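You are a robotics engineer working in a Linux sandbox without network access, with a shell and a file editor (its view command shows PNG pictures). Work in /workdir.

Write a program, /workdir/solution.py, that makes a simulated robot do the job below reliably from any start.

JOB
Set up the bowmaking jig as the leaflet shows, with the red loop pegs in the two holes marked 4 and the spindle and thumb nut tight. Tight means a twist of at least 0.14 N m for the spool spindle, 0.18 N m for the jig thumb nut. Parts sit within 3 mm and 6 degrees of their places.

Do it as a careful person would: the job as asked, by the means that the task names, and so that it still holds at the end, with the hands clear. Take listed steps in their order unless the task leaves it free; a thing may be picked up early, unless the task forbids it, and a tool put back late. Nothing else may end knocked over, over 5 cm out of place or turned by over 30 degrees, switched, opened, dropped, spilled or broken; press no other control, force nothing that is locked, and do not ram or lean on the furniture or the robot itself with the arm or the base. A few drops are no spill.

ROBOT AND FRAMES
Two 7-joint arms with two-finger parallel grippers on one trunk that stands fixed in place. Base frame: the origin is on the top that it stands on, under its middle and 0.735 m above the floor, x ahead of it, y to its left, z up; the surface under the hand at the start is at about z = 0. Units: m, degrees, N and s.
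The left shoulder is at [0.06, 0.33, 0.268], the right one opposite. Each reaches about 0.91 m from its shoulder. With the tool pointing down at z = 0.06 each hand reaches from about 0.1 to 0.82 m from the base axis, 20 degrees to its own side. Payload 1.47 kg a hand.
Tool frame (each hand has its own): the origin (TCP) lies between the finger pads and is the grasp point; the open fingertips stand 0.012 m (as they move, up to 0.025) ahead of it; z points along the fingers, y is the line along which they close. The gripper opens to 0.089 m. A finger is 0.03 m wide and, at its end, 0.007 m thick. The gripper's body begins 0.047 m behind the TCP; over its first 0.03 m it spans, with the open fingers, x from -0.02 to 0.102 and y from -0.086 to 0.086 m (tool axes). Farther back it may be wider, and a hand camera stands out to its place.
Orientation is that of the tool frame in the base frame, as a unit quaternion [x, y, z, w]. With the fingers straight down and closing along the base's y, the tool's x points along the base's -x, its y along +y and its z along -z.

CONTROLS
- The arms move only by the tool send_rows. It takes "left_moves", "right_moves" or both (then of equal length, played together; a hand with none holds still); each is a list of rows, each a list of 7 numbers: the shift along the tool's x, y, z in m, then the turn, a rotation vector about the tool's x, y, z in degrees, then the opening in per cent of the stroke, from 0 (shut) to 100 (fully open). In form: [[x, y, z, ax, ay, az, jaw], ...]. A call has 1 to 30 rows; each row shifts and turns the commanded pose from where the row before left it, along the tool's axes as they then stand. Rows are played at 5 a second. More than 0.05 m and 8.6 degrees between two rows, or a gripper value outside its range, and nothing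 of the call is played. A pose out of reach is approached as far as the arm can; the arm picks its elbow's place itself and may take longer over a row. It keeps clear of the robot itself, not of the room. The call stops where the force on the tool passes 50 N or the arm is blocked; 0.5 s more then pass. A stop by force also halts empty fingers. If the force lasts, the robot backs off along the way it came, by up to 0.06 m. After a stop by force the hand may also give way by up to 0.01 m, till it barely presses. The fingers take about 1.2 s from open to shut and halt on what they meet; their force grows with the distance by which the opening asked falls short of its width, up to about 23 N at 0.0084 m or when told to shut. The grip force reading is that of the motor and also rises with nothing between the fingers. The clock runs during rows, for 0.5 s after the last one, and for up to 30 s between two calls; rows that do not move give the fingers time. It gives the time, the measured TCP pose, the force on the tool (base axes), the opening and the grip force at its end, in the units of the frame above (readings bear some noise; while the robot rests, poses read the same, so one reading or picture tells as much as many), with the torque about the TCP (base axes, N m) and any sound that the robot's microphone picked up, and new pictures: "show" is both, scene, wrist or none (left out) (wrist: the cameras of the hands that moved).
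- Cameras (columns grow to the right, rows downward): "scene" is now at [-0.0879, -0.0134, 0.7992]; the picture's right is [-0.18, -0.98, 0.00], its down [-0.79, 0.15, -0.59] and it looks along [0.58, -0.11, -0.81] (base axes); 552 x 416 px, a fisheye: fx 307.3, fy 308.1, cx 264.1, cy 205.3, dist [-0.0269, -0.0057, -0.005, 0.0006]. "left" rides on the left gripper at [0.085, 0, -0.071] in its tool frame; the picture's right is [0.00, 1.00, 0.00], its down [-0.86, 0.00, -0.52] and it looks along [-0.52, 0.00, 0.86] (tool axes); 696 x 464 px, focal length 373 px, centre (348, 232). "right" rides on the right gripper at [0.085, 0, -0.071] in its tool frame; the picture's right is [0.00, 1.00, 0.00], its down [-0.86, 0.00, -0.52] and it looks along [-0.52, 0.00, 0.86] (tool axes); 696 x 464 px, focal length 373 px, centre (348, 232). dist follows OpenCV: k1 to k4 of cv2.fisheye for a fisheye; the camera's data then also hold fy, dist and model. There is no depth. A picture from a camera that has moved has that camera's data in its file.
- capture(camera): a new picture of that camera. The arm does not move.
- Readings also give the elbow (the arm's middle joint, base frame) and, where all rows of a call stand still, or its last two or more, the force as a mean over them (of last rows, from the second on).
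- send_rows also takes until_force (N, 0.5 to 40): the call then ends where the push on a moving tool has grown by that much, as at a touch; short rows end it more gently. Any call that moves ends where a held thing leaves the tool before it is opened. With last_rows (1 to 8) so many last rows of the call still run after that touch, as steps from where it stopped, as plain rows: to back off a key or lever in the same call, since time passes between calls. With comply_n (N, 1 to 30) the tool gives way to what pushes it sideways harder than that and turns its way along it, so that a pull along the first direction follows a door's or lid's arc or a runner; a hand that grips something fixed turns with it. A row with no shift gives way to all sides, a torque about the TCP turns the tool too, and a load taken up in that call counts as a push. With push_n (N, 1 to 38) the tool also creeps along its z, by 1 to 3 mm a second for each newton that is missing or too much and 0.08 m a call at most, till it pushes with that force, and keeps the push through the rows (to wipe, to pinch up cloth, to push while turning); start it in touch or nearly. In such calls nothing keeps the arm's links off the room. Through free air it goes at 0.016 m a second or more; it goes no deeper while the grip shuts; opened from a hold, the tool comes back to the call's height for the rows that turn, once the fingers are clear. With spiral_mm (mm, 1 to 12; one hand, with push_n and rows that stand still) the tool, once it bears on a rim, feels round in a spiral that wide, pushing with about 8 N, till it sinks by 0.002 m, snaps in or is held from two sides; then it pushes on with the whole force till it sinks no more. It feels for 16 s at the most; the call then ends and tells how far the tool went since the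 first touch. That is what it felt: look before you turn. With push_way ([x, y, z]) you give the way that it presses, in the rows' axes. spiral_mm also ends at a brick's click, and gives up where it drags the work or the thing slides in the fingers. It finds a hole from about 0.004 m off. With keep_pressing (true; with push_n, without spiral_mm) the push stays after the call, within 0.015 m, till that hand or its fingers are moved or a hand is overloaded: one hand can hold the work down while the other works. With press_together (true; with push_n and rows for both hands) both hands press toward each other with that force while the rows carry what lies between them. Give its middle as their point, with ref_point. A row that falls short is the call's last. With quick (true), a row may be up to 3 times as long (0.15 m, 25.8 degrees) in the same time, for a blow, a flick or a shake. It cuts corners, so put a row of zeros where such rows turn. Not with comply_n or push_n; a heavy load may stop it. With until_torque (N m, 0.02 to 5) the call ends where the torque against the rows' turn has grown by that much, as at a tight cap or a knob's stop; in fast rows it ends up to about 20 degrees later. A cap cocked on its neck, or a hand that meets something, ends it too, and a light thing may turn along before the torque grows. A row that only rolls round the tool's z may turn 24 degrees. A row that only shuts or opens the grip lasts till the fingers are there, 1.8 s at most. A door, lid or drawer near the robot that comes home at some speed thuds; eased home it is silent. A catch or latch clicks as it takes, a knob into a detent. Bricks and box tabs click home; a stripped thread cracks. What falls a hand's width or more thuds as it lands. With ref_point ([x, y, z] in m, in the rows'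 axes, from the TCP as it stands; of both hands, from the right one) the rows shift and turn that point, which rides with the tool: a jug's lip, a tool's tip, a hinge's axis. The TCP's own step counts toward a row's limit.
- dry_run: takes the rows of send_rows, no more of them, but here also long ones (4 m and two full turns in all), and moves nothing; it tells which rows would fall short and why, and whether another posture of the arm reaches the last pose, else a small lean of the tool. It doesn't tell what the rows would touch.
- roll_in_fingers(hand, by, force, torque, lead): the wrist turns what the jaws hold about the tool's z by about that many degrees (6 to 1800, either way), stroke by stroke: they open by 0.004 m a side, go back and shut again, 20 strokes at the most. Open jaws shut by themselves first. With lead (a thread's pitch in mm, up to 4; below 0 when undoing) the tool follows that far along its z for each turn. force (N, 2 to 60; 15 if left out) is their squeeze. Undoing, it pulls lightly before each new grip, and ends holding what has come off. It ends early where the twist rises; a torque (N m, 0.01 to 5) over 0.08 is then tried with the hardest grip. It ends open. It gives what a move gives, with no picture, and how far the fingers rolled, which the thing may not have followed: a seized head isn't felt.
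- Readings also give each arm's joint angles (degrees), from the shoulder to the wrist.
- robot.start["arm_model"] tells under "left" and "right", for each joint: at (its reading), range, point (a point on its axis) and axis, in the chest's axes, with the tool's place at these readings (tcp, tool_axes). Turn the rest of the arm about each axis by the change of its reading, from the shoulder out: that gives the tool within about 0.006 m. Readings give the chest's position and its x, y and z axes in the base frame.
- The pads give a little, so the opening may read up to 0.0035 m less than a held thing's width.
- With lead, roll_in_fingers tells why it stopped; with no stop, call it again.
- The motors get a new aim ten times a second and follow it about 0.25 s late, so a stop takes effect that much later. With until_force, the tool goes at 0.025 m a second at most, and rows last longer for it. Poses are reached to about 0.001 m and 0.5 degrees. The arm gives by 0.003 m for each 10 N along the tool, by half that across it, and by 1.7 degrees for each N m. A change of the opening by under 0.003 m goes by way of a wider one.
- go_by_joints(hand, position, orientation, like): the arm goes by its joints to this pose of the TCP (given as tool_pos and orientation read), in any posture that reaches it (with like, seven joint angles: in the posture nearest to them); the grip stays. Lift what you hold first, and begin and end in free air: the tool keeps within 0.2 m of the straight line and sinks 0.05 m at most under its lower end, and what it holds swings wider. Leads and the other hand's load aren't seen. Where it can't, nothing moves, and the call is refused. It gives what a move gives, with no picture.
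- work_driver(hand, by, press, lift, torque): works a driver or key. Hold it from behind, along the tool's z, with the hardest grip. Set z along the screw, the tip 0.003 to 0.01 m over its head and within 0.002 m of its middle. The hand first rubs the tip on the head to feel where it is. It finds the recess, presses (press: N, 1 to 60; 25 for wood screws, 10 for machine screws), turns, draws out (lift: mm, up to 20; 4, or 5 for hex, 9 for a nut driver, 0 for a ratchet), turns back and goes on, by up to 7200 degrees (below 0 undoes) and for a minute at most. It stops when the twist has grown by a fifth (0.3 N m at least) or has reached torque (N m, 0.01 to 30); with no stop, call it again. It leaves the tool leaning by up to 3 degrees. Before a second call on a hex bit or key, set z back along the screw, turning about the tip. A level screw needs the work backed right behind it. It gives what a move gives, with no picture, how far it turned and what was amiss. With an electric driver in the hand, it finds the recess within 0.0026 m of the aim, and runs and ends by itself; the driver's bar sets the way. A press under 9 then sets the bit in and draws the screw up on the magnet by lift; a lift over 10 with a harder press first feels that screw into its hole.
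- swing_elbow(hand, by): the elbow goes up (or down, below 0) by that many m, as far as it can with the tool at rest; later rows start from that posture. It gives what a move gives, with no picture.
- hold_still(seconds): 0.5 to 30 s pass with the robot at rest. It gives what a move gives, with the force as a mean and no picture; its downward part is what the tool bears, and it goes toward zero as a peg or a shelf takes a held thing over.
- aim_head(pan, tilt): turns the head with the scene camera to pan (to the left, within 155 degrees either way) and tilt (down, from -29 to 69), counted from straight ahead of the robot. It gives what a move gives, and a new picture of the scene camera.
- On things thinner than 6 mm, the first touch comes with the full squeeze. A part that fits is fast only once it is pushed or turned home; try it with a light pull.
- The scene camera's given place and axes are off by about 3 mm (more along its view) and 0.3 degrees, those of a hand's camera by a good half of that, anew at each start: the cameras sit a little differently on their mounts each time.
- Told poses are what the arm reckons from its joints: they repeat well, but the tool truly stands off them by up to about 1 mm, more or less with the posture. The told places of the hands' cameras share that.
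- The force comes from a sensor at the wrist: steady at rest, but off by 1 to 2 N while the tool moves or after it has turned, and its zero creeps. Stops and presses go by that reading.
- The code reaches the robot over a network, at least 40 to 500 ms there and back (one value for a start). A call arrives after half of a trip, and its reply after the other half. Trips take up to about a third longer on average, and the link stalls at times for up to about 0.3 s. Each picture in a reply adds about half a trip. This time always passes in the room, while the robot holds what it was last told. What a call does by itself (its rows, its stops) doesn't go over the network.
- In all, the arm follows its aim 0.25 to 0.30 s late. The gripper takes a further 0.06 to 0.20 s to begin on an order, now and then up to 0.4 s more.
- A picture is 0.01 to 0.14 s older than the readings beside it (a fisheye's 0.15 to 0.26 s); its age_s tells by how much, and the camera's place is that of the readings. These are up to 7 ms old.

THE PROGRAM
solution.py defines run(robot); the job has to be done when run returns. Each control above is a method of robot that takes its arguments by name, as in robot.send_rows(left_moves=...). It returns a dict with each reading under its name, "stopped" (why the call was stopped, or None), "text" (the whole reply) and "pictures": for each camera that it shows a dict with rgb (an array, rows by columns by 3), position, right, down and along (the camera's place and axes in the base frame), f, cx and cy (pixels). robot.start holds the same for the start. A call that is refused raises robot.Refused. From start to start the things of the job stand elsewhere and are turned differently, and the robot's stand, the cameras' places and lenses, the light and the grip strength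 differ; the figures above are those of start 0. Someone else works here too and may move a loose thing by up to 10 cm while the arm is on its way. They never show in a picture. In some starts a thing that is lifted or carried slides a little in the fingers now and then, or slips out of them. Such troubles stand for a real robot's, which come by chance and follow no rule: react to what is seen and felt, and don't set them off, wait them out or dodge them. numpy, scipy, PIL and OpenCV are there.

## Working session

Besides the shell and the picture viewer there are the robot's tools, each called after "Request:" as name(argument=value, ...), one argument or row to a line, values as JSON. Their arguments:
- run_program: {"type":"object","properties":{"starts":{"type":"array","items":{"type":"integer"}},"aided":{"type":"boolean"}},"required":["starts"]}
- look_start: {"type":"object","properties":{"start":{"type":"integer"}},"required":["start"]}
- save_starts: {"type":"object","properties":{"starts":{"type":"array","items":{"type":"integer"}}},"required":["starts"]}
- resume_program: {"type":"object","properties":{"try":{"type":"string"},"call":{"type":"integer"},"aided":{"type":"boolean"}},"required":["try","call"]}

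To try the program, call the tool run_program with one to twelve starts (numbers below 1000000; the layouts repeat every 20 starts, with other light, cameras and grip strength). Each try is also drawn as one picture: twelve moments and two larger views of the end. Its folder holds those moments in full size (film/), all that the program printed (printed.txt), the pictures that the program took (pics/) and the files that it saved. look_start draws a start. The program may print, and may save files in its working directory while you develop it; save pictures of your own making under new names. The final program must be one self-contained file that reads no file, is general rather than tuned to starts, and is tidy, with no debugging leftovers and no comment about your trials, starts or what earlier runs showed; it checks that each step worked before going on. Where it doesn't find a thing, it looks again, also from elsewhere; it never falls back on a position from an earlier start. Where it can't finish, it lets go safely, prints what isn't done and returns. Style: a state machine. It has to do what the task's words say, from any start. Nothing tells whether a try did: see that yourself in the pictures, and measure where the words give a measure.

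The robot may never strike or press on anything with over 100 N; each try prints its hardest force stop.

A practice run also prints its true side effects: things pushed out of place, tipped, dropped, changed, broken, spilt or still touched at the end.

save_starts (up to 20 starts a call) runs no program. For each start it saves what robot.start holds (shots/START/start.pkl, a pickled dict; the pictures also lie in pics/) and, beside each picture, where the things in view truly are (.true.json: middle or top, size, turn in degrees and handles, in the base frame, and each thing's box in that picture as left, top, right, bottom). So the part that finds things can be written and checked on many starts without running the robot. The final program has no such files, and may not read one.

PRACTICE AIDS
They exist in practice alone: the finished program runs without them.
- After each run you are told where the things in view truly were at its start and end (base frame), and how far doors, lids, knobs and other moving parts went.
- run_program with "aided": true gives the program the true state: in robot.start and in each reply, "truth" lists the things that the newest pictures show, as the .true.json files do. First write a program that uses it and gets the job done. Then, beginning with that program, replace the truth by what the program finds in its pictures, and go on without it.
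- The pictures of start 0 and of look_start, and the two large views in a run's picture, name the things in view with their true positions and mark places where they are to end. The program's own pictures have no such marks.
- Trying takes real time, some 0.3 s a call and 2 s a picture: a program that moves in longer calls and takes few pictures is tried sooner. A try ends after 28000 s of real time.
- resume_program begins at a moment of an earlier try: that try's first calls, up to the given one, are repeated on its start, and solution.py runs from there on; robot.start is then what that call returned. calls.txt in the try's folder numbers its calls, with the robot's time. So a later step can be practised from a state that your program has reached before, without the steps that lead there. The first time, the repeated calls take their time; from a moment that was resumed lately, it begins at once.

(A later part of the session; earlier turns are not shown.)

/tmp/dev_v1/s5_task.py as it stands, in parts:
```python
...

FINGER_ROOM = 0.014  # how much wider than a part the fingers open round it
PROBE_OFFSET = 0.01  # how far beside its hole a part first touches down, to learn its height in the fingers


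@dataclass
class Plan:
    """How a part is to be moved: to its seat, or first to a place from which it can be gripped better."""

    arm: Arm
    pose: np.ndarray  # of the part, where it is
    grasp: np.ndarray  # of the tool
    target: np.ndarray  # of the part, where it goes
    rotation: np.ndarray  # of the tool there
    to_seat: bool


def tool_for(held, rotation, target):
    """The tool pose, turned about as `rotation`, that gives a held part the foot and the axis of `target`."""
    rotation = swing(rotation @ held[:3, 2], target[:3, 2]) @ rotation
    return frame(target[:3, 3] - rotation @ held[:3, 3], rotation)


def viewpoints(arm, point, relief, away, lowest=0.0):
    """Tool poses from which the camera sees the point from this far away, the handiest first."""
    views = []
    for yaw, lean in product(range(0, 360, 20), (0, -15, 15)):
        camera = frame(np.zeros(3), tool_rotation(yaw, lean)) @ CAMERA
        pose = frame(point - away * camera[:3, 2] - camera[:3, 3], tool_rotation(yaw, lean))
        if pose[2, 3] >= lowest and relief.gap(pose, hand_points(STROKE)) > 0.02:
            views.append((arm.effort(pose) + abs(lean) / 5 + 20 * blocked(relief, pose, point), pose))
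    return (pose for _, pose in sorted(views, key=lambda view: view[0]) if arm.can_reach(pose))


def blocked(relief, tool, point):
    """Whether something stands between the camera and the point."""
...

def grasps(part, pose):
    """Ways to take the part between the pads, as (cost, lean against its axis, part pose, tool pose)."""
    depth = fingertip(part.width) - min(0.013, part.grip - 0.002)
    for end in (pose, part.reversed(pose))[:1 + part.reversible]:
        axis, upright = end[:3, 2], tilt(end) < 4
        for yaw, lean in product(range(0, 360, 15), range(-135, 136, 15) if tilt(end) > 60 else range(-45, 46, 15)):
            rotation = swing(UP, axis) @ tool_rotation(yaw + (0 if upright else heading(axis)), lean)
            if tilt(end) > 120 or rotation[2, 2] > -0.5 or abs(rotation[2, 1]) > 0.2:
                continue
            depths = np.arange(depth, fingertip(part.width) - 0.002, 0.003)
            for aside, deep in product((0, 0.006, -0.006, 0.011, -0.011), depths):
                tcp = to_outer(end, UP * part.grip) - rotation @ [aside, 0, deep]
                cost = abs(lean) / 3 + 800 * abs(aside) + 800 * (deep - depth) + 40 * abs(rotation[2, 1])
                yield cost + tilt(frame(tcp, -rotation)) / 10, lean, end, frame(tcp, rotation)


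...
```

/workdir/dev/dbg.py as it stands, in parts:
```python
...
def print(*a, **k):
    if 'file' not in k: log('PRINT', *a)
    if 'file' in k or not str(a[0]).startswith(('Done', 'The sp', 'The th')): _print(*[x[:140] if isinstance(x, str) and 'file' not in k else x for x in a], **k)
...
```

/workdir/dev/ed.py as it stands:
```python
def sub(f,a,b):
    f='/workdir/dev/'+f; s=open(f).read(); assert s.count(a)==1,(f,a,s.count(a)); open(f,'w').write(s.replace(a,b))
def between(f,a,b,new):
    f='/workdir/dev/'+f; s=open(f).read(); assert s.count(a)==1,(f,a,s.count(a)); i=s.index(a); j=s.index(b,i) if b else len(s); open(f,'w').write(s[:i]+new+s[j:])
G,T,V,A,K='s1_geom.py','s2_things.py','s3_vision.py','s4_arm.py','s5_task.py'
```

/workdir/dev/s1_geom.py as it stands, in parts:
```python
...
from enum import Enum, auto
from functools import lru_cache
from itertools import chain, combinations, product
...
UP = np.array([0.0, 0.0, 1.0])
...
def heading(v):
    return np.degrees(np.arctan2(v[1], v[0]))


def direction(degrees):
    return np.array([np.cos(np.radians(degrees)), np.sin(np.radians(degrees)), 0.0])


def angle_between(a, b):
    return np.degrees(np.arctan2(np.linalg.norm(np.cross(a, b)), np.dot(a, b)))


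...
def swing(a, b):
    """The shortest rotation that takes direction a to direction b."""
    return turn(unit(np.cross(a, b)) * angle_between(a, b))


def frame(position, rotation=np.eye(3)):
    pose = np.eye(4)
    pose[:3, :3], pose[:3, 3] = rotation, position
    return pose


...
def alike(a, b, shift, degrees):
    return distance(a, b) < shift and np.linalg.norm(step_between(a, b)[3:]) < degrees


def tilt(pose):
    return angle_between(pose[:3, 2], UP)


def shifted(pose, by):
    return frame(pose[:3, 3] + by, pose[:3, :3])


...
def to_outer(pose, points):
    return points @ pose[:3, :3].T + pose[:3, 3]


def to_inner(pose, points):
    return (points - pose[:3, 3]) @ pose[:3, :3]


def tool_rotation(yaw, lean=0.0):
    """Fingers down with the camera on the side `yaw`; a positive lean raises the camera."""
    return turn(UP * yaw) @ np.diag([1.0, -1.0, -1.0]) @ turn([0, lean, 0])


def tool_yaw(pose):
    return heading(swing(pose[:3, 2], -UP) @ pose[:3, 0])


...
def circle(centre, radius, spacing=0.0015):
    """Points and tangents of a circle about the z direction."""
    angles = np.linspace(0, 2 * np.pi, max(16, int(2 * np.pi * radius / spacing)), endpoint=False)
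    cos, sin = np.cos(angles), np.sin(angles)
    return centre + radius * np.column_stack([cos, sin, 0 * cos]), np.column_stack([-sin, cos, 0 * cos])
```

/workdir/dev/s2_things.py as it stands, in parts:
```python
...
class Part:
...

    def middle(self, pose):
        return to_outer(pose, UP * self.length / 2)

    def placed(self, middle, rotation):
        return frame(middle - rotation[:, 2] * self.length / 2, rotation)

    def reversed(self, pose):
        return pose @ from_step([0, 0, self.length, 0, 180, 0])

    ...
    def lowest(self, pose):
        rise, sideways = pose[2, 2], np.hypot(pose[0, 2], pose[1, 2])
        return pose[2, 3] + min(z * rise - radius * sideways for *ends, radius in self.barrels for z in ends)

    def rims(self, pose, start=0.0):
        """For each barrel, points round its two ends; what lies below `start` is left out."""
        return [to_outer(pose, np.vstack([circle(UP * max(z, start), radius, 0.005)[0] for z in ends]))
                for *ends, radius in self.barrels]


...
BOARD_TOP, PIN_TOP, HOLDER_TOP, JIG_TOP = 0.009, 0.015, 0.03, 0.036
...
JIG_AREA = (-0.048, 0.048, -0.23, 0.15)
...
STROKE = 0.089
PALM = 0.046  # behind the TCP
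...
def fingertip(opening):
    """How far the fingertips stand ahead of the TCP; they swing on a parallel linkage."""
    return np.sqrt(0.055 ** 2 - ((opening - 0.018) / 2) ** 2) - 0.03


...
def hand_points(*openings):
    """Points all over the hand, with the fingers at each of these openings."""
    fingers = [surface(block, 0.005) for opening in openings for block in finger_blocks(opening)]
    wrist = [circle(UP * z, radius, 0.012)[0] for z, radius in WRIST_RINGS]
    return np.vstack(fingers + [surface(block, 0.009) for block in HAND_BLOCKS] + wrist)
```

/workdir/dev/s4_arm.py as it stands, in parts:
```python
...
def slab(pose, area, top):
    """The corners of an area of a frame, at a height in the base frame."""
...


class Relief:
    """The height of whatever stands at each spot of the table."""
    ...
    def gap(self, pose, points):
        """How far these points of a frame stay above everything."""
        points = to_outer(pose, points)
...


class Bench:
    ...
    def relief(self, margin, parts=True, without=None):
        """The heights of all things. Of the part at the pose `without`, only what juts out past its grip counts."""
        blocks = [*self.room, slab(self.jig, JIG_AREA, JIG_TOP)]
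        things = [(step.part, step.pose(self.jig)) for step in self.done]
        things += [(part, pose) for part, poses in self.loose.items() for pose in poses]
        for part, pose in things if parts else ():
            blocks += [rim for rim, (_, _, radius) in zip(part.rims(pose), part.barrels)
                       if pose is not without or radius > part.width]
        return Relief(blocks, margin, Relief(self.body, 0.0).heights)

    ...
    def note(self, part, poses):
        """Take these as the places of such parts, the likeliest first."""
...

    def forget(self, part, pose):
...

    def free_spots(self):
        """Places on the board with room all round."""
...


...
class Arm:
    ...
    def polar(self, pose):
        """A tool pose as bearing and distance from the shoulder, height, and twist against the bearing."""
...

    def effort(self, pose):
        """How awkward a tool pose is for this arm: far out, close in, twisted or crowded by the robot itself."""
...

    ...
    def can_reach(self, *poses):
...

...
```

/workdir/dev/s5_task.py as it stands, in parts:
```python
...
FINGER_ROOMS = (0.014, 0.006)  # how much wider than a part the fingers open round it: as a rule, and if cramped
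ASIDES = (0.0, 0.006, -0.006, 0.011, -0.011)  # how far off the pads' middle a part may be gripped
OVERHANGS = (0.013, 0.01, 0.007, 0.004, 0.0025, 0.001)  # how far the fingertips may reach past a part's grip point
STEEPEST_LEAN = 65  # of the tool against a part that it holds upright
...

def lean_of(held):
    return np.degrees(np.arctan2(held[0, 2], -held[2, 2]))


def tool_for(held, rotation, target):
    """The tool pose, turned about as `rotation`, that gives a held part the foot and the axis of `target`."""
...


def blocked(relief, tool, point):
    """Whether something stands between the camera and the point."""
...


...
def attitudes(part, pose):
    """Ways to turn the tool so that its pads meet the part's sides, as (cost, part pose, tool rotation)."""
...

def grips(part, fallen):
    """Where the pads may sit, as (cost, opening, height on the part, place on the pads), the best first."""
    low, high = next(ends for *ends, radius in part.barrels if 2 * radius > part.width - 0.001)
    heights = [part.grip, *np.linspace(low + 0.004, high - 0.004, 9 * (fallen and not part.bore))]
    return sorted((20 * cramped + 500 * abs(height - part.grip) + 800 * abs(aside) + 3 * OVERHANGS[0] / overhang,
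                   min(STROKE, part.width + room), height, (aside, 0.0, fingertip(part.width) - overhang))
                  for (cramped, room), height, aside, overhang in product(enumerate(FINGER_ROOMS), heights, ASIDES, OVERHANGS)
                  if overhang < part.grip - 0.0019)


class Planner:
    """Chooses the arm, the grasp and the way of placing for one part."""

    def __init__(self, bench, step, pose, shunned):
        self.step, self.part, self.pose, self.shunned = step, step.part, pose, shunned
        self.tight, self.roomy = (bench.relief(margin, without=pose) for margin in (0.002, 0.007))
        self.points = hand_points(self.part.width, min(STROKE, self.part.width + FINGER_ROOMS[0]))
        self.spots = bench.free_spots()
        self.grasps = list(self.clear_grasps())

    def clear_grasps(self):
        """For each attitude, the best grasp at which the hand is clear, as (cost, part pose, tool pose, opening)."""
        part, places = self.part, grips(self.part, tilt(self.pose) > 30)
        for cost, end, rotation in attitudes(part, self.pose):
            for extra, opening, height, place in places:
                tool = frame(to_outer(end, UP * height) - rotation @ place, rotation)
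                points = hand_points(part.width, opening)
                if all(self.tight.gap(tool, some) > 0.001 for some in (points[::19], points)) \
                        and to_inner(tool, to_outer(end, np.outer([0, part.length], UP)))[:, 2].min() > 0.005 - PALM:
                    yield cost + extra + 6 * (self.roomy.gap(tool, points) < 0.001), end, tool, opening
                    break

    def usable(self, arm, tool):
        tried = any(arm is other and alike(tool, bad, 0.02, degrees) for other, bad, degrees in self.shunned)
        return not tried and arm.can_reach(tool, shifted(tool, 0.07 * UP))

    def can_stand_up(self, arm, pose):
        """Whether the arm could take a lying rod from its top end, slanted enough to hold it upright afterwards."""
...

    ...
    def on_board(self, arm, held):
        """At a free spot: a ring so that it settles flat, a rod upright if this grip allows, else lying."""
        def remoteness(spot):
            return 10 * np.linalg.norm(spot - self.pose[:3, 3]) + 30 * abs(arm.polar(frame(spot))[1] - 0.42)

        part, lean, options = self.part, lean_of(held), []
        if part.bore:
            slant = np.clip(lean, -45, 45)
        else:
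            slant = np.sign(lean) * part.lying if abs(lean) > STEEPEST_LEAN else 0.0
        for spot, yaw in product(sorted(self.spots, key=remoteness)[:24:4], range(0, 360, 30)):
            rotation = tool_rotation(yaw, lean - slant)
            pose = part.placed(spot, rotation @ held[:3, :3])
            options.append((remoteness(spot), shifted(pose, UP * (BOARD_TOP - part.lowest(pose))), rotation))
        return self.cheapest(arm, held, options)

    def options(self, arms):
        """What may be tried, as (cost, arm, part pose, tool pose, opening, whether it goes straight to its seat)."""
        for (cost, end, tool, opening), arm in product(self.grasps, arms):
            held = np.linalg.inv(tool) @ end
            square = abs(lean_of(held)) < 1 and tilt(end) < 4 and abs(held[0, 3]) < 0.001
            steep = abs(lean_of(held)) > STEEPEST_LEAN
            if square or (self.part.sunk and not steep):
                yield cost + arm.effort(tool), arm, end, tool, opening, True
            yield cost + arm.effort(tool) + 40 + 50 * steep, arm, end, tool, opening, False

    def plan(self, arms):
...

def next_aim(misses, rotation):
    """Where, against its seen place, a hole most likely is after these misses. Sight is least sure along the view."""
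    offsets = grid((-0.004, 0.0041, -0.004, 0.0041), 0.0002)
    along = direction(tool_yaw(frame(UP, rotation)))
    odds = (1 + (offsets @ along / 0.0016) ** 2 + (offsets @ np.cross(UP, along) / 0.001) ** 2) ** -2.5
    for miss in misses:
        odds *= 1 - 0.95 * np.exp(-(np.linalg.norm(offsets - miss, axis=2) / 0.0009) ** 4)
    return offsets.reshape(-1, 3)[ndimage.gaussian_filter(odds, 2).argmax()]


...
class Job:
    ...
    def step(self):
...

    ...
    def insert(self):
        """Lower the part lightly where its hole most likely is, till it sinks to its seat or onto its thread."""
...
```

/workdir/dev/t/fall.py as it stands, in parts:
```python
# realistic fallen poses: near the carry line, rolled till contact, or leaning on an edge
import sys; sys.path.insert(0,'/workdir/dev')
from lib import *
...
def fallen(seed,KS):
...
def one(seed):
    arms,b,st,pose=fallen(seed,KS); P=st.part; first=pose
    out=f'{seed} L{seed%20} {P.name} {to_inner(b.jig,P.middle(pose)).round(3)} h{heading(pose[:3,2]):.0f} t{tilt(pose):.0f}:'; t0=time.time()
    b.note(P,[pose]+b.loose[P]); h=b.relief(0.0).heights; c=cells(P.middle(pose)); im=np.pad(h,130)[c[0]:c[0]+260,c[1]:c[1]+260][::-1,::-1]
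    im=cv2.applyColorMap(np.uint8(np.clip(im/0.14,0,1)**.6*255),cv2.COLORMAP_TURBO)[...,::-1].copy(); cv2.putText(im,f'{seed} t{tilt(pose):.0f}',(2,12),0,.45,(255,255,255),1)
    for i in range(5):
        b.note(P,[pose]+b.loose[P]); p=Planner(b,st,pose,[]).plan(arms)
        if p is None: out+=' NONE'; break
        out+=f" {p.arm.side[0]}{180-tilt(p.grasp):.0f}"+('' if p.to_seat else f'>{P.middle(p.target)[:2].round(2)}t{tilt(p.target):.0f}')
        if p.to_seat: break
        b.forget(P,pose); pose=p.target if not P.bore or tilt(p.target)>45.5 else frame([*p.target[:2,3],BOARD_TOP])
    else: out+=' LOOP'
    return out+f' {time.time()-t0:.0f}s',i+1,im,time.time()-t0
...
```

```bash
cd /workdir/dev; cat > /tmp/e1.py <<'EOF'
import sys; sys.path.insert(0,'/workdir/dev')
from ed import *
between(K,'def grips(part, fallen):','class Planner:','''def grips(part, fallen):
    """Where along the part the pads may sit, as (cost, opening, height on the part, overhang), the best first."""
    low, high = next(ends for *ends, radius in part.barrels if 2 * radius > part.width - 0.001)
    heights = [part.grip, *np.linspace(low + 0.004, high - 0.004, 9 * (fallen and not part.bore))]
    return sorted((20 * (room < FINGER_ROOMS[0]) + 500 * abs(height - part.grip) + 3 * OVERHANGS[0] / overhang,
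                   min(STROKE, part.width + room), height, overhang)
                  for room, height, overhang in product(FINGER_ROOMS, heights, OVERHANGS)
                  if overhang < part.grip - 0.0019)


''')
between(K,'    def clear_grasps(self):','    def usable(','''    def clear_grasps(self):
        """The best grasp of each kind at which the hand is clear, as (cost, part pose, tool pose, opening)."""
        part, places = self.part, grips(self.part, tilt(self.pose) > 30)
        for (cost, end, rotation), aside in product(attitudes(part, self.pose), ASIDES):
            ends = to_outer(end, np.outer([0, part.length], UP))
            for extra, opening, height, overhang in places:
                on_pads = [aside, 0, fingertip(part.width) - overhang]
                tool = frame(to_outer(end, UP * height) - rotation @ on_pads, rotation)
                points = hand_points(part.width, opening)
                clear = self.tight.gap(tool, points[::19]) > 0.001 and self.tight.gap(tool, points) > 0.001
                if clear and to_inner(tool, ends)[:, 2].min() > 0.005 - PALM:
                    cramped = self.roomy.gap(tool, points) < 0.001
                    yield cost + extra + 800 * abs(aside) + 6 * cramped, end, tool, opening
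                    break

''')
sub(K,"40 + 50 * steep","60 + 200 * steep")
sub(K,"""        else:
            slant = np.sign(lean) * part.lying if abs(lean) > STEEPEST_LEAN else 0.0
""","""        else:
            slant = np.copysign(part.lying, lean) if part.sunk or abs(lean) > STEEPEST_LEAN else 0.0
""")
EOF
python3 /tmp/e1.py; export OMP_NUM_THREADS=1 OPENBLAS_NUM_THREADS=1; unset Q; for k in 01 23 4; do echo $k; timeout 180 python3 t/fall.py $k 0 80 2>&1 | tail -30; done;  python3 -c "
import cv2,numpy as np
cv2.imwrite('/tmp/m.png',np.vstack([cv2.imread(f'/tmp/fall{k}.png') for k in ('01','23','4')]))"
```

```text
01
16 L16 dowel [ 0.049  0.176 -0.022] h18 t90: NONE 1s
33 L13 dowel [ 0.008  0.167 -0.022] h-175 t90: NONE 1s
56 L16 dowel [ 0.017  0.172 -0.022] h-170 t90: NONE 1s
[ 0 64 15  1] bad 3 of 80 time max 11 mean 2.0
23
5 L5 loop peg [-0.082 -0.067 -0.019] h36 t90: NONE 1s
12 L12 loop peg [-0.079  0.117 -0.019] h125 t90: NONE 0s
30 L10 loop peg [-0.058  0.057 -0.019] h-89 t90: NONE 1s
32 L12 loop peg [-0.095  0.101 -0.019] h-89 t90: NONE 0s
33 L13 loop peg [-0.075  0.116 -0.019] h-135 t90: NONE 0s
39 L19 loop peg [-0.063  0.089 -0.019] h-107 t90: NONE 1s
40 L0 loop peg [-0.061 -0.069 -0.019] h-105 t90: NONE 1s
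44 L4 loop peg [-0.066  0.127 -0.019] h69 t90: NONE 1s
60 L0 loop peg [-0.091  0.133 -0.019] h-76 t90: NONE 0s
65 L5 loop peg [-0.086  0.134 -0.019] h89 t90: NONE 0s
67 L7 loop peg [-0.073  0.106 -0.019] h-133 t90: NONE 0s
71 L11 loop peg [-0.069  0.089 -0.019] h74 t90: NONE 1s
75 L15 loop peg [-0.078  0.114 -0.019] h-47 t90: NONE 1s
[ 0 46 31  3] bad 13 of 80 time max 3 mean 1.3
4
0 L0 spindle [ 0.013 -0.242 -0.002] h-58 t127: NONE 1s
3 L3 spindle [-0.002 -0.084  0.011] h35 t101: NONE 0s
5 L5 spindle [-0.054 -0.248 -0.016] h23 t101: NONE 0s
6 L6 spindle [-0.057 -0.283 -0.016] h-122 t101: NONE 0s
9 L9 spindle [ 0.062 -0.233 -0.016] h-109 t101: NONE 0s
12 L12 spindle [-0.009 -0.262 -0.016] h127 t101: r11>[ 0.47 -0.25]t102 r12>[ 0.45 -0.17]t102 r56>[ 0.47 -0.27]t0 r0 3s
14 L14 spindle [-0.032 -0.242 -0.002] h-131 t127: NONE 1s
15 L15 spindle [-0.039 -0.243 -0.002] h-140 t127: NONE 0s
23 L3 spindle [ 0.074 -0.165 -0.016] h-123 t101: NONE 1s
26 L6 spindle [-0.25  -0.153 -0.025] h-67 t101: l11>[ 0.22 -0.13]t102 l12>[ 0.26 -0.01]t102 r26>[ 0.46 -0.29]t102 r42>[ 0.48 -0.39]t0 r0 7s
27 L7 spindle [ 0.059 -0.206 -0.002] h-37 t127: NONE 0s
30 L10 spindle [ 0.129 -0.139 -0.016] h-63 t101: NONE 0s
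32 L12 spindle [-0.023 -0.301 -0.016] h-112 t101: r26>[ 0.47 -0.25]t102 r12>[ 0.45 -0.17]t102 r56>[ 0.47 -0.27]t0 r0 4s
37 L17 spindle [-0.01  -0.275 -0.016] h112 t101: NONE 1s
42 L2 spindle [-0.084 -0.143 -0.016] h34 t101: r4>[ 0.45 -0.41]t102 r26>[ 0.53 -0.45]t102 r56>[ 0.43 -0.47]t0 r0 4s
46 L6 spindle [ 0.061 -0.189 -0.002] h-29 t127: r22>[ 0.48 -0.29]t102 r12>[ 0.48 -0.37]t102 r56>[ 0.48 -0.29]t0 r0 3s
50 L10 spindle [ 0.018 -0.141  0.011] h92 t101: r4>[ 0.44 -0.22]t102 r12>[ 0.48 -0.32]t102 r26>[ 0.4  -0.22]t102 r26>[ 0.48 -0.28]t102 r56>[0.26 0.04]t0 LOOP 5s
55 L15 spindle [-0.153 -0.198 -0.016] h178 t101: r4>[ 0.45 -0.4 ]t102 r4>[ 0.49 -0.32]t102 r56>[ 0.43 -0.44]t0 r0 4s
63 L3 spindle [ 0.133 -0.211 -0.016] h78 t101: NONE 1s
66 L6 spindle [-0.081 -0.206 -0.016] h-49 t101: r4>[ 0.46 -0.27]t102 r12>[ 0.48 -0.35]t102 r12>[ 0.46 -0.27]t102 r12>[ 0.48 -0.35]t102 r12>[ 0.46 -0.27]t102 LOOP 5s
70 L10 spindle [ 0.036 -0.082  0.011] h-93 t101: l4>[ 0.22 -0.08]t102 r12>[ 0.44 -0.22]t102 r12>[ 0.48 -0.32]t102 r26>[ 0.4  -0.22]t102 r26>[ 0.48 -0.28]t102 LOOP 8s
77 L17 spindle [-0.021 -0.107  0.011] h115 t101: NONE 0s
[ 0 13 27 31  5  4] bad 16 of 80 time max 8 mean 2.1
```

```bash
cd /workdir/dev; export OMP_NUM_THREADS=1 OPENBLAS_NUM_THREADS=1; cat > /tmp/d1.py <<'EOF'
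import sys; sys.path.insert(0,'/workdir/dev/t')
from fall import *
arms,b,st,pose=fallen(66,[4]); P=st.part
for i in range(3):
    b.note(P,[pose]+b.loose[P]); pl=Planner(b,st,pose,[]); p=pl.plan(arms)
    print('pose',pose[:3,3].round(3),round(heading(pose[:3,2])),'stand',[pl.can_stand_up(a,pose) for a in arms])
    O=sorted(pl.options(arms),key=lambda o:o[0]); seen=set()
    for c,arm,end,tool,op,ts in O:
        held=np.linalg.inv(tool)@end; key=(arm.side,round(lean_of(held)),round(tool_yaw(tool)))
        if key in seen or abs(key[1])>80: continue
        seen.add(key); print('  ',round(c,1),key,ts,round(180-tilt(tool)),(held[:3,3]*1000).round(),pl.usable(arm,tool),(lambda r:r and round(r[0],1))((pl.at_seat if ts else pl.on_board)(arm,held)))
    b.forget(P,pose); pose=p.target
EOF
python3 /tmp/d1.py
```

```text
pose [ 0.275 -0.148  0.027] -49 stand [np.False_, np.False_]
pose [ 0.497 -0.27   0.027] -180 stand [True, True]
   105.1 ('right', -60, 0) False 42 [30.  0. 42.] True None
   117.9 ('left', -60, 0) False 42 [30.  0. 42.] True None
   303.7 ('right', -75, 0) False 26 [41.  0. 33.] True 1.1
   316.5 ('left', -75, 0) False 26 [41.  0. 33.] True 5.1
pose [ 0.517 -0.35   0.027] -180 stand [True, True]
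   105.0 ('right', -60, 0) False 42 [30.  0. 42.] True None
   121.1 ('left', -60, 0) False 42 [30.  0. 42.] False None
   303.5 ('right', -75, 0) False 26 [41.  0. 33.] True 1.9
   319.6 ('left', -75, 0) False 26 [41.  0. 33.] False 5.8
```

View /tmp/m.png

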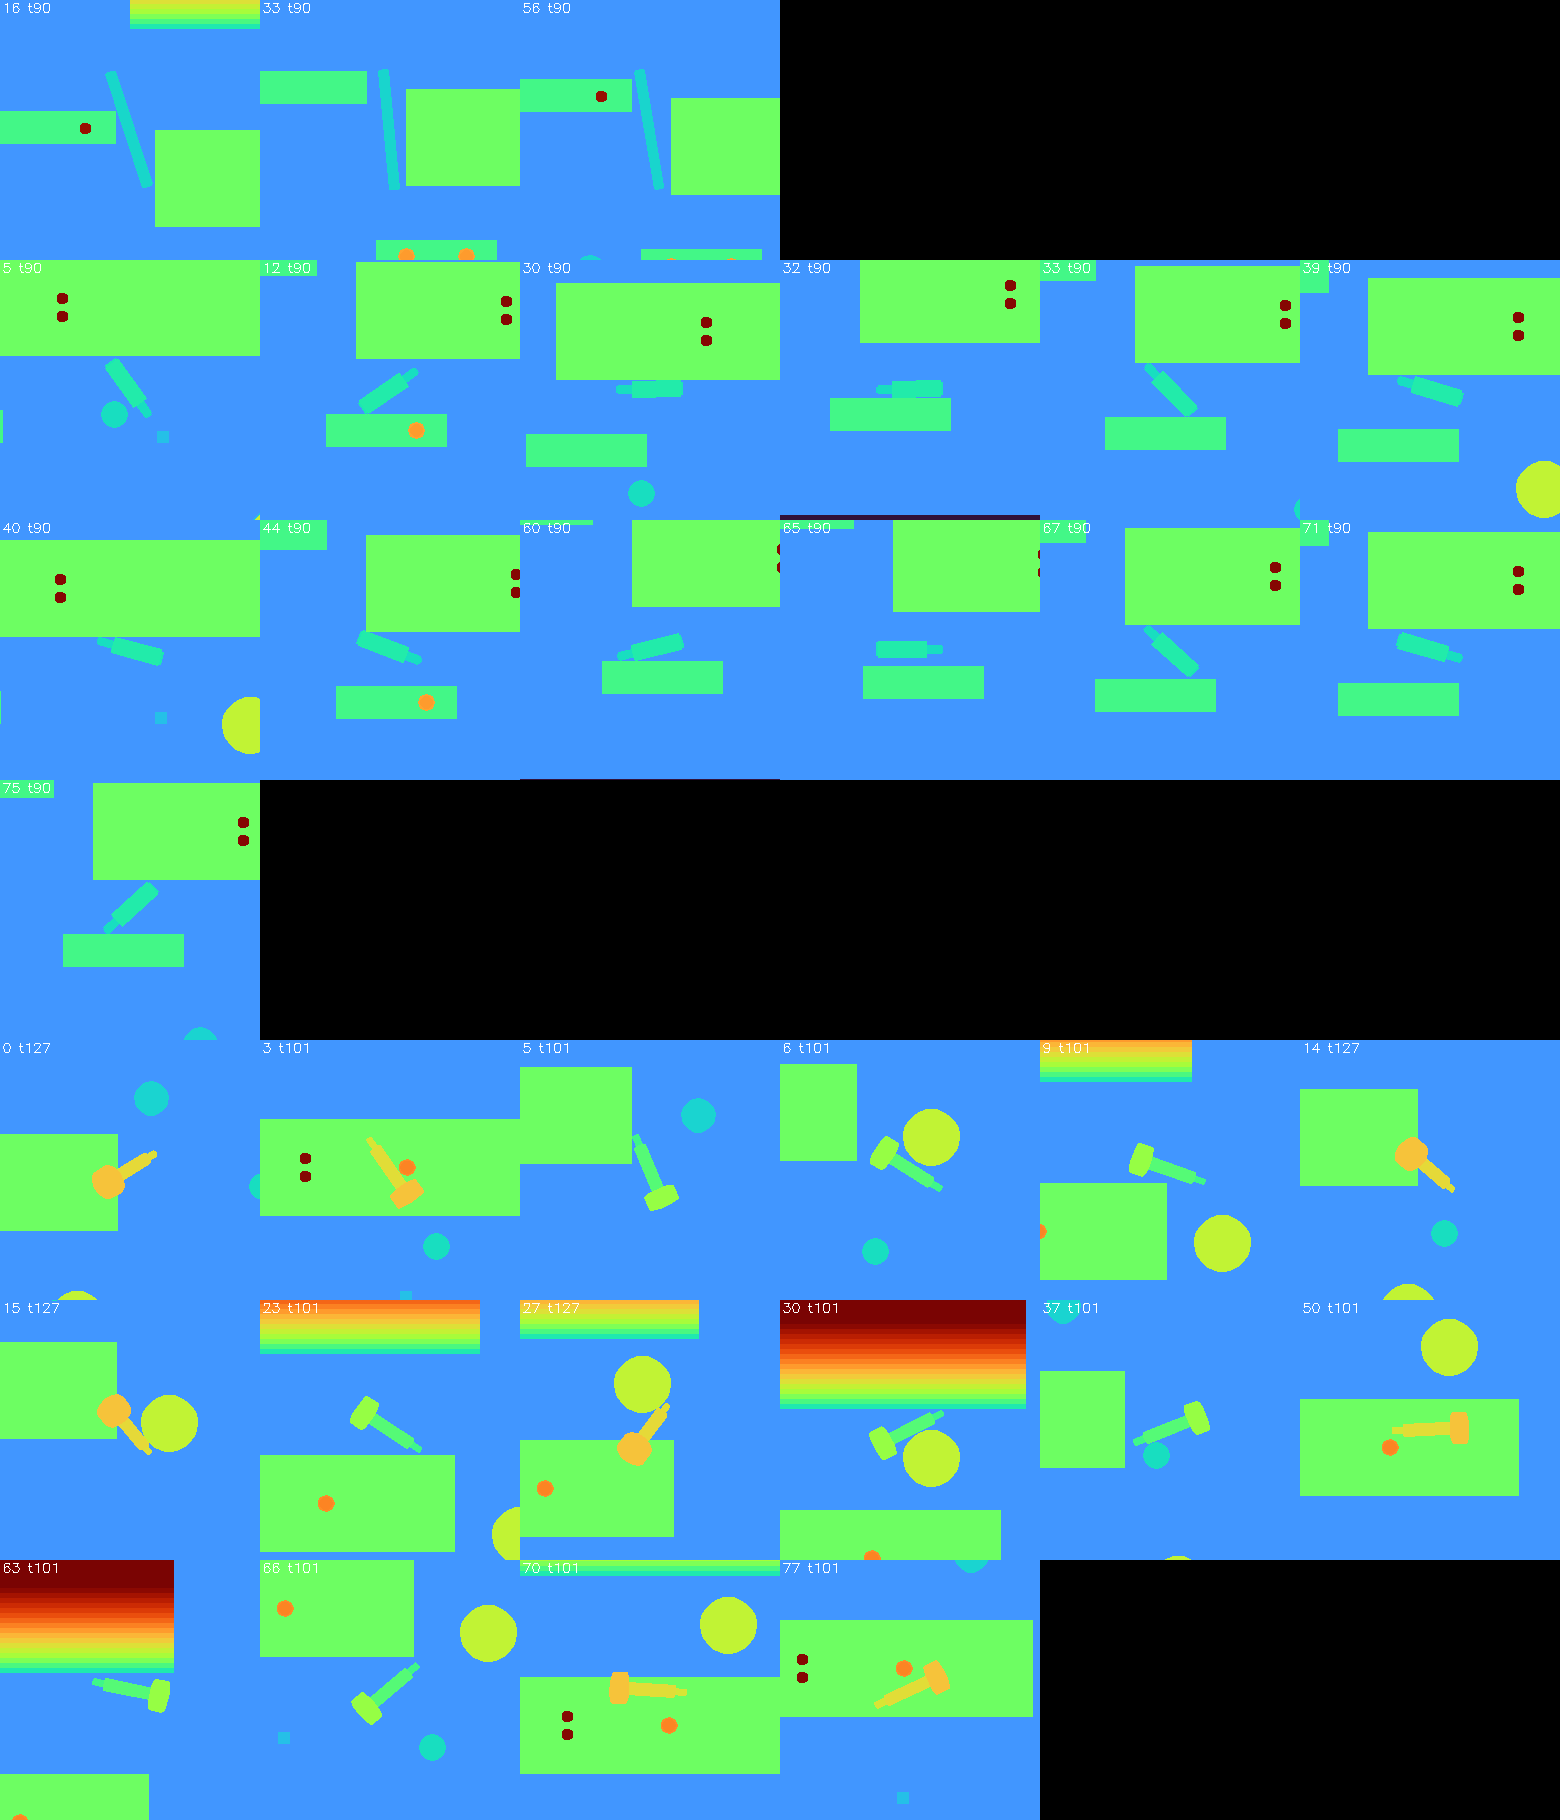

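```bash
cd /workdir/dev; cp bak/s5_task.py .; cat > /tmp/e1.py <<'EOF'
import sys; sys.path.insert(0,'/workdir/dev')
from ed import *
between(K,'FINGER_ROOM = 0.014','def lean_of','''FINGER_ROOM = 0.014  # how much wider than a part the fingers open round it
LEAST_ROOM = 0.005  # the same in a cramped place
ASIDES = (0.0, 0.006, -0.006, 0.011, -0.011)  # how far off the pads' middle a part may be gripped
OVERHANGS = (0.013, 0.01, 0.007, 0.004, 0.0025, 0.001)  # how far the fingertips may reach past the grip point
STEEPEST_LEAN = 65  # of the tool against a part that it holds upright


@dataclass
class Grasp:
    """The poses of a part and of the tool that grips it."""

    pose: np.ndarray
    tool: np.ndarray
    width: float  # of the part between the pads
    room: float = FINGER_ROOM
    regular: bool = False  # whether it is gripped where it must be to go to its seat

    @property
    def held(self):
        return np.linalg.inv(self.tool) @ self.pose


@dataclass
class Plan:
    """How a part is to be moved: to its seat, or first to a place from which it can be gripped better."""

    arm: Arm
    grasp: Grasp
    target: np.ndarray  # of the part, where it goes
    rotation: np.ndarray  # of the tool there
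    to_seat: bool


''')
between(K,'def grasps(part, pose):','def next_aim','''def attitudes(part, pose, endwise):
    """Ways to turn the tool so that its pads meet the part's sides or ends, as (cost, part pose, tool rotation)."""
    for end in (pose, part.reversed(pose))[:1 + (part.reversible and tilt(pose) > 60)]:
        axis, upright = end[:3, 2], tilt(end) < 4
        for yaw, lean in product(range(0, 360, 15), range(-165, 166, 15) if tilt(end) > 60 else range(-45, 46, 15)):
            rotation = tool_rotation(yaw + (0 if upright else heading(axis)), lean)
            rotation = swing(rotation[:, 1], axis) @ rotation if endwise else swing(UP, axis) @ rotation
            if rotation[2, 2] < -0.499 and abs(rotation[2, 1]) < 0.22 and (yaw % 180 == 90 or not endwise):
                yield abs(lean) / 3 + 40 * abs(rotation[2, 1]) + angle_between(rotation[:, 2], -UP) / 10, end, rotation


def open_hand(width, room=FINGER_ROOM):
    return hand_points(round(width, 4), round(min(STROKE, width + room), 4))


class Planner:
    """Chooses the arm, the grasp and the way of placing for one part."""

    def __init__(self, bench, step, pose, shunned):
        self.step, self.part, self.pose, self.shunned = step, step.part, pose, shunned
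        self.bare, self.tight, self.roomy = (bench.relief(margin, without=pose) for margin in (0.0, 0.002, 0.007))
        self.spots = bench.free_spots()

    def fits(self, grasp):
        """Whether the hand is clear of other things, and meets the part with nothing but its pads."""
        relief, hand = self.tight if grasp.room == FINGER_ROOM else self.bare, open_hand(grasp.width, grasp.room)
        if relief.gap(grasp.tool, hand[::19]) < 0.001 or relief.gap(grasp.tool, hand) < 0.001:
            return False
        x, y, z = to_outer(grasp.held, self.part.skin).T
        by_fingers = (abs(x) < 0.018) & (z < fingertip(grasp.width) + 0.003)
        return z.min() > 0.005 - PALM and np.all(abs(y[by_fingers]) < grasp.width / 2 + 0.0008)

    def grasps(self, height, width, endwise=False):
        """For each attitude and place on the pads, the best grasp round this height on the part, with its cost."""
        regular = (height, width) == (self.part.grip, self.part.width)
        depths = sorted((3 * OVERHANGS[0] / overhang + 25 * (room < FINGER_ROOM), room, overhang)
                        for room, overhang in product((FINGER_ROOM, LEAST_ROOM), OVERHANGS)
                        if overhang < self.part.grip - 0.0019)
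        for (cost, end, rotation), aside in product(attitudes(self.part, self.pose, endwise), ASIDES):
            for extra, room, overhang in depths:
                tcp = to_outer(end, UP * height) - rotation @ [aside, 0, fingertip(width) - overhang]
                if self.fits(grasp := Grasp(end, frame(tcp, rotation), width, room, regular)):
                    cramped = self.roomy.gap(grasp.tool, open_hand(width)) < 0.001
                    yield cost + extra + 800 * abs(aside) + 6 * cramped, grasp
                    break

    @cached_property
    def regular_grasps(self):
        return list(self.grasps(self.part.grip, self.part.width))

    @cached_property
    def other_grasps(self):
        """A fallen rod can be taken into the open by any of its barrels, or by its two ends."""
        part = self.part
        holds = [(height, 2 * radius) for low, high, radius in part.barrels if radius > 0.0035
                 for height in np.linspace(low + 0.004, high - 0.004, int((high - low) / 0.015) + 2)]
        holds += [(part.length / 2, part.length, True)] * (part.length + LEAST_ROOM < STROKE)
        return [(cost + 500 * abs(hold[0] - part.length / 2), grasp)
                for hold in holds if not part.bore for cost, grasp in self.grasps(*hold)]

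    def usable(self, arm, tool):
        tried = any(arm is other and alike(tool, bad, 0.02, degrees) for other, bad, degrees in self.shunned)
        return not tried and arm.can_reach(tool, shifted(tool, 0.07 * UP))

    def can_stand_up(self, arm, pose):
        """Whether the arm could take a lying rod from its top end, slanted enough to hold it upright afterwards."""
        rotation = tool_rotation(heading(-pose[:3, 2]), self.part.lying - 45)
        tool = frame(to_outer(pose, UP * self.part.grip) - 0.03 * rotation[:, 2], rotation)
        return self.roomy.gap(tool, open_hand(self.part.width)) > 0 and self.usable(arm, tool)

    def cheapest(self, arm, grasp, options):
        """Of (cost, target, tool rotation), the cheapest that the arm can manage and go on from, or None."""
        tools = [(cost, target, tool_for(grasp.held, rotation, target)) for cost, target, rotation in options]
        tools = [(cost + arm.effort(tool), target, tool) for cost, target, tool in tools]
        for cost, target, tool in sorted(tools, key=lambda option: option[0]):
            if self.tight.gap(tool, open_hand(grasp.width)) > 0.0005 and self.usable(arm, tool):
                if self.part.bore or tilt(target) < STEEPEST_LEAN or self.can_stand_up(arm, target):
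                    return cost, target, tool[:3, :3]
        return None

    def at_seat(self, arm, grasp):
        """The camera should look across the jig, so as to see its holes, and past what already stands there."""
        seat, entry, options = self.step.pose(arm.jig), self.step.pose(arm.jig, self.step.entry + 0.002), []
        for yaw in range(-180, 180, 15):
            rotation = tool_rotation(heading(arm.jig[:3, 0]) + yaw, lean_of(grasp.held))
            hidden = blocked(self.tight, tool_for(grasp.held, rotation, entry), entry[:3, 3])
            options.append((8 * abs(direction(yaw)[1]) + 20 * hidden, seat, rotation))
        return self.cheapest(arm, grasp, options)

    def on_board(self, arm, grasp, lean):
        """At a free spot, with the tool leaning this much."""
        def remoteness(spot):
            return 10 * np.linalg.norm(spot - self.pose[:3, 3]) + 30 * abs(arm.polar(frame(spot))[1] - 0.42)

        part, options = self.part, []
        for spot, yaw in product(sorted(self.spots, key=remoteness)[:24:4], range(0, 360, 30)):
            rotation = tool_rotation(yaw, lean)
            pose = part.placed(spot, rotation @ grasp.held[:3, :3])
            options.append((remoteness(spot), shifted(pose, UP * (BOARD_TOP - part.lowest(pose))), rotation))
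        return self.cheapest(arm, grasp, options)

    def ways_down(self, grasp):
        """The tool's leans, with their costs, that leave a ring flat on the board, or a rod standing or lying."""
        part, lean = self.part, lean_of(grasp.held)
        if abs(grasp.held[1, 2]) > 0.9:
            return [(260, 0.0)]
        if part.bore:
            return [(60 + 50 * (abs(lean) > STEEPEST_LEAN), lean - np.clip(lean, -45, 45))]
        can_stand = not part.sunk and abs(lean) < STEEPEST_LEAN
        return [(60, lean)] * can_stand + [(260, lean - np.copysign(part.lying, lean))]

    def options(self, arms, grasps):
        """What may be tried, as (cost, arm, grasp, the tool's lean on the board or None for the seat)."""
        for cost, grasp in grasps:
            lean = abs(lean_of(grasp.held))
            square = lean < 1 and tilt(grasp.pose) < 4 and abs(grasp.held[0, 3]) < 0.001
            to_seat = grasp.regular and (square or (self.part.sunk > 0 and lean < STEEPEST_LEAN))
            for arm, (extra, way) in product(arms, [(0, None)] * bool(to_seat) + self.ways_down(grasp)):
                yield cost + extra + arm.effort(grasp.tool), arm, grasp, way

    def best_of(self, arms, grasps):
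        plans, tried = [], set()
        for cost, arm, grasp, way in sorted(self.options(arms, grasps), key=lambda option: option[0]):
            if len(plans) > 5 or any(cost > total for total, _ in plans):
                break
            kind = (arm, way and round(way), *grasp.held[:3, 2:].round(3).flat)
            if kind not in tried and self.usable(arm, grasp.tool):
                tried.add(kind)
                if placing := self.at_seat(arm, grasp) if way is None else self.on_board(arm, grasp, way):
                    plans.append((cost + placing[0], Plan(arm, grasp, *placing[1:], to_seat=way is None)))
        return min(plans, key=lambda plan: plan[0], default=(0, None))[1]

    def plan(self, arms):
        return self.best_of(arms, self.regular_grasps) or self.best_of(arms, self.other_grasps)


''')
sub(G,"from functools import lru_cache","from functools import cached_property, lru_cache")
sub(T,'''    def middle(self, pose):''','''    @cached_property
    def skin(self):
        """Points all over its barrels."""
        return np.vstack([circle(UP * z, radius, 0.004)[0] for low, high, radius in self.barrels
                          for z in np.linspace(low, high, int((high - low) / 0.003) + 2)])

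    def middle(self, pose):''')
between(A,'''        """The heights of all things. Of the part''','''        return Relief(blocks, margin''','''        """The heights of all things but the loose part at the pose `without`."""
        blocks = [*self.room, slab(self.jig, JIG_AREA, JIG_TOP)]
        things = [(step.part, step.pose(self.jig)) for step in self.done]
        things += [(part, pose) for part, poses in self.loose.items() for pose in poses if pose is not without]
        blocks += [rim for part, pose in things if parts for rim in part.rims(pose)]
''')
EOF
python3 /tmp/e1.py; sed -i 's/tilt(p.grasp)/tilt(p.grasp.tool)/; s/{180-tilt(p.grasp.tool):.0f}"+/{180-tilt(p.grasp.tool):.0f}"+("" if p.grasp.regular else f"w{p.grasp.width*1000:.0f}")+("" if p.grasp.room>.01 else "!")+/' t/fall.py;  export OMP_NUM_THREADS=1 OPENBLAS_NUM_THREADS=1; unset Q; for k in 01 23 4; do echo $k; timeout 180 python3 t/fall.py $k 0 80 2>&1 | tail -30; done;  python3 -c "
import cv2,numpy as np
cv2.imwrite('/tmp/m.png',np.vstack([cv2.imread(f'/tmp/fall{k}.png') for k in ('01','23','4')]))"
```

```text
01
2 L2 dowel [ 0.004  0.184 -0.009] h27 t77: NONE 102s
12 L12 dowel [ 0.09   0.242 -0.022] h105 t90: NONE 6s
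16 L16 dowel [ 0.049  0.176 -0.022] h18 t90: NONE 4s
23
39 L19 loop peg [-0.063  0.089 -0.019] h-107 t90: NONE 1s
40 L0 loop peg [-0.061 -0.069 -0.019] h-105 t90: NONE 1s
60 L0 loop peg [-0.091  0.133 -0.019] h-76 t90: NONE 1s
[ 0 38 42] bad 3 of 80 time max 6 mean 1.2
4
multiprocessing.pool.RemoteTraceback: 
"""
Traceback (most recent call last):
  File "/workdir/dev/t/fall.py", line 56, in one
    b.note(P,[pose]+b.loose[P]); p=Planner(b,st,pose,[]).plan(arms)
                                   ~~~~~~~~~~~~~~~~~~~~~~~~~~^^^^^^
  File "<string>", line 1223, in plan
  File "<string>", line 1212, in best_of
  File "<string>", line 1207, in options
  File "<string>", line 1199, in ways_down
TypeError: can't multiply sequence by non-int of type 'numpy.bool'
"""

The above exception was the direct cause of the following exception:

Traceback (most recent call last):
  File "/workdir/dev/t/fall.py", line 66, in <module>
    for o,k,im,dt in Pool(2).imap(one,seeds):
                     ~~~~~~~~~~~~^^^^^^^^^^^
TypeError: can't multiply sequence by non-int of type 'numpy.bool'
```

```bash
cd /workdir/dev; python3 - <<'EOF'
from ed import *
sub(K,'''        can_stand = not part.sunk and abs(lean) < STEEPEST_LEAN
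        return [(60, lean)] * can_stand + [(260, lean - np.copysign(part.lying, lean))]
''','''        lying = (260, lean - np.copysign(part.lying, lean))
        return [lying] if part.sunk or abs(lean) > STEEPEST_LEAN else [(60, lean), lying]
''')
EOF
export OMP_NUM_THREADS=1 OPENBLAS_NUM_THREADS=1; cat > /tmp/d1.py <<'EOF'
import sys; sys.path.insert(0,'/workdir/dev/t')
from fall import *
for seed in (2,12):
    arms,b,st,pose=fallen(seed,[0,1]); P=st.part
    b.note(P,[pose]+b.loose[P]); pl=Planner(b,st,pose,[])
    print('pose',P.middle(pose).round(3),round(heading(pose[:3,2])),len(pl.regular_grasps),len(pl.other_grasps))
    O=sorted(pl.options(arms,pl.regular_grasps+pl.other_grasps),key=lambda o:o[0]); seen=set()
    for c,arm,g,way in O:
        key=(arm.side,round(lean_of(g.held)),round(tool_yaw(g.tool)),way and round(way))
        if key in seen or len(seen)>16: continue
        seen.add(key); t=time.time(); print('  ',round(c,1),key,g.regular,round(180-tilt(g.tool)),(g.held[:3,3]*1000).round(),pl.usable(arm,g.tool),(lambda r:r and round(r[0],1))(pl.at_seat(arm,g) if way is None else pl.on_board(arm,g,way)),round(time.time()-t,1))
EOF
timeout 300 python3 /tmp/d1.py
```

```text
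pose [0.434 0.114 0.027] 27 18 124
   298.6 ('left', -75, -153, 15) False 2 [58.  0. 27.] True None 0.1
   302.5 ('left', -60, 27, 30) False 43 [46.  0. 48.] True None 0.1
   306.5 ('right', -75, -153, 15) False 2 [58.  0. 27.] False None 0.1
   307.7 ('right', -60, 27, 30) False 43 [46.  0. 48.] True None 0.1
   308.6 ('left', 105, -153, 15) False 2 [-58.   0.  -4.] True None 0.1
   309.5 ('left', -90, -153, 0) False 13 [66. -0. 12.] True None 0.1
   309.5 ('left', 90, -153, 0) False 13 [-54.   0.  12.] True None 0.1
   310.2 ('left', -75, 27, 15) False 28 [52. -0. 36.] True None 0.1
   315.5 ('right', -75, 27, 15) False 28 [52. -0. 36.] True None 0.1
   316.5 ('right', 105, -153, 15) False 2 [-58.   0.  -4.] False None 0.1
   317.5 ('right', -90, -153, 0) False 13 [66. -0. 12.] True None 0.1
   317.5 ('right', 90, -153, 0) False 13 [-54.   0.  12.] True None 0.1
   320.2 ('left', 105, 27, 15) False 28 [-64.   0.   5.] True None 0.1
   322.5 ('left', 120, 27, 30) False 43 [-58.   0. -12.] True None 0.1
   323.9 ('left', 75, -153, -15) False 28 [-34.  -0.  33.] True None 0.1
   324.2 ('left', -105, -153, -15) True 28 [85.  0. -0.] True None 0.1
   325.5 ('right', 105, 27, 15) False 28 [-64.   0.   5.] True None 0.1
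pose [0.521 0.372 0.014] 105 0 4
   346.1 ('left', 90, -75, 0) False 0 [-126.    0.   22.] True None 0.7
   346.1 ('left', -90, -75, 0) False 0 [-6. -0. 22.] True None 0.7
   361.2 ('right', 90, -75, 0) False 0 [-126.    0.   22.] False None 0.7
   361.2 ('right', -90, -75, 0) False 0 [-6. -0. 22.] False None 0.8
```

```bash
cd /workdir/dev; python3 - <<'EOF'
from ed import *
sub(K,'''        return [lying] if part.sunk or abs(lean) > STEEPEST_LEAN else [(60, lean), lying]
''','''        return [lying] if abs(lean) > STEEPEST_LEAN else [(300 if part.sunk else 60, lean), lying]
''')
sub(K,'''        depths = sorted((3 * OVERHANGS[0] / overhang + 25 * (room < FINGER_ROOM), room, overhang)
                        for room, overhang in product((FINGER_ROOM, LEAST_ROOM), OVERHANGS)
                        if overhang < self.part.grip - 0.0019)
''','''        deepest = self.part.grip - 0.0019 if regular else min(width / 2, self.part.radius) - 0.0009
        depths = sorted((3 * OVERHANGS[0] / overhang + 25 * (room < FINGER_ROOM), room, overhang)
                        for room, overhang in product((FINGER_ROOM, LEAST_ROOM), OVERHANGS) if overhang < deepest)
''')
sub(K,"[:24:4]","[:90:6]")
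EOF
export OMP_NUM_THREADS=1 OPENBLAS_NUM_THREADS=1; unset Q; for k in 01 4; do echo $k; timeout 280 python3 t/fall.py $k 0 80 2>&1 | tail -30; done
```

```text
01
12 L12 dowel [ 0.09   0.242 -0.022] h105 t90: NONE 17s
16 L16 dowel [ 0.049  0.176 -0.022] h18 t90: NONE 4s
4
[ 0  0 29 51] bad 0 of 80 time max 26 mean 4.9
```

```bash
cd /workdir/dev; export OMP_NUM_THREADS=1 OPENBLAS_NUM_THREADS=1; cat > /tmp/d1.py <<'EOF'
import sys; sys.path.insert(0,'/workdir/dev/t')
from fall import *
import cProfile,pstats
for seed in (12,):
    arms,b,st,pose=fallen(seed,[0,1]); P=st.part
    b.note(P,[pose]+b.loose[P]); pl=Planner(b,st,pose,[])
    g=pl.other_grasps[0][1]; arm=arms[1]
    for yaw in range(0,360,60):
        rot=tool_rotation(yaw,0); p=P.placed(np.array([.3,.3,.009]),rot@g.held[:3,:3]); p=shifted(p,UP*(BOARD_TOP-P.lowest(p))); tool=tool_for(g.held,rot,p)
        print(yaw,pl.tight.gap(tool,open_hand(g.width)),pl.usable(arm,tool),pl.can_stand_up(arm,p),tilt(p))
for seed in range(17,30):
    arms,b,st,pose=fallen(seed,[0,1]); P=st.part
    b.note(P,[pose]+b.loose[P]); t=time.time(); pl=Planner(b,st,pose,[]); n=len(pl.regular_grasps); t1=time.time()-t; p=pl.plan(arms); print(seed,n,round(t1,1),round(time.time()-t,1),p and (p.to_seat,p.grasp.regular),flush=True)
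EOF
timeout 400 python3 /tmp/d1.py
```

```text
0 0.0024362321240561785 True False 89.99999999999999
60 0.0024362321240561785 True False 89.99999999999999
120 0.0024362321240561785 False False 89.99999999999999
180 0.0024362321240561785 False False 89.99999999999999
240 -0.023563766475234685 True False 89.99999999999999
300 -0.06656376987269942 True False 89.99999999999999
17 48 0.4 0.7 (True, True)
```

```bash
cd /workdir/dev; python3 - <<'EOF'
from ed import *
sub(K,"- 0.03 * rotation[:, 2], rotation)","- 0.036 * rotation[:, 2], rotation)")
EOF
export OMP_NUM_THREADS=1 OPENBLAS_NUM_THREADS=1; unset Q; for k in 01; do echo $k; timeout 280 python3 t/fall.py $k 0 120 2>&1 | tail -30; done; timeout 280 python3 t/fall.py 567 0 120 2>&1 | tail
```

```text
01
16 L16 dowel [ 0.049  0.176 -0.022] h18 t90: NONE 3s
56 L16 dowel [ 0.017  0.172 -0.022] h-170 t90: NONE 2s
97 L17 dowel [ 0.055  0.067 -0.022] h-91 t90: NONE 3s
119 L19 dowel [ 0.057 -0.025 -0.022] h-88 t90: NONE 2s
[ 0 85 34  1] bad 4 of 120 time max 18 mean 1.6
108 L8 thumb nut [-0.035 -0.158  0.013] h-96 t90: NONE 0s
118 L18 thumb nut [ 0.021 -0.226  0.013] h-172 t90: NONE 0s
119 L19 thumb nut [ 0.036 -0.212  0.013] h-82 t90: NONE 0s
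[  0 103  17] bad 3 of 120 time max 2 mean 0.7
```

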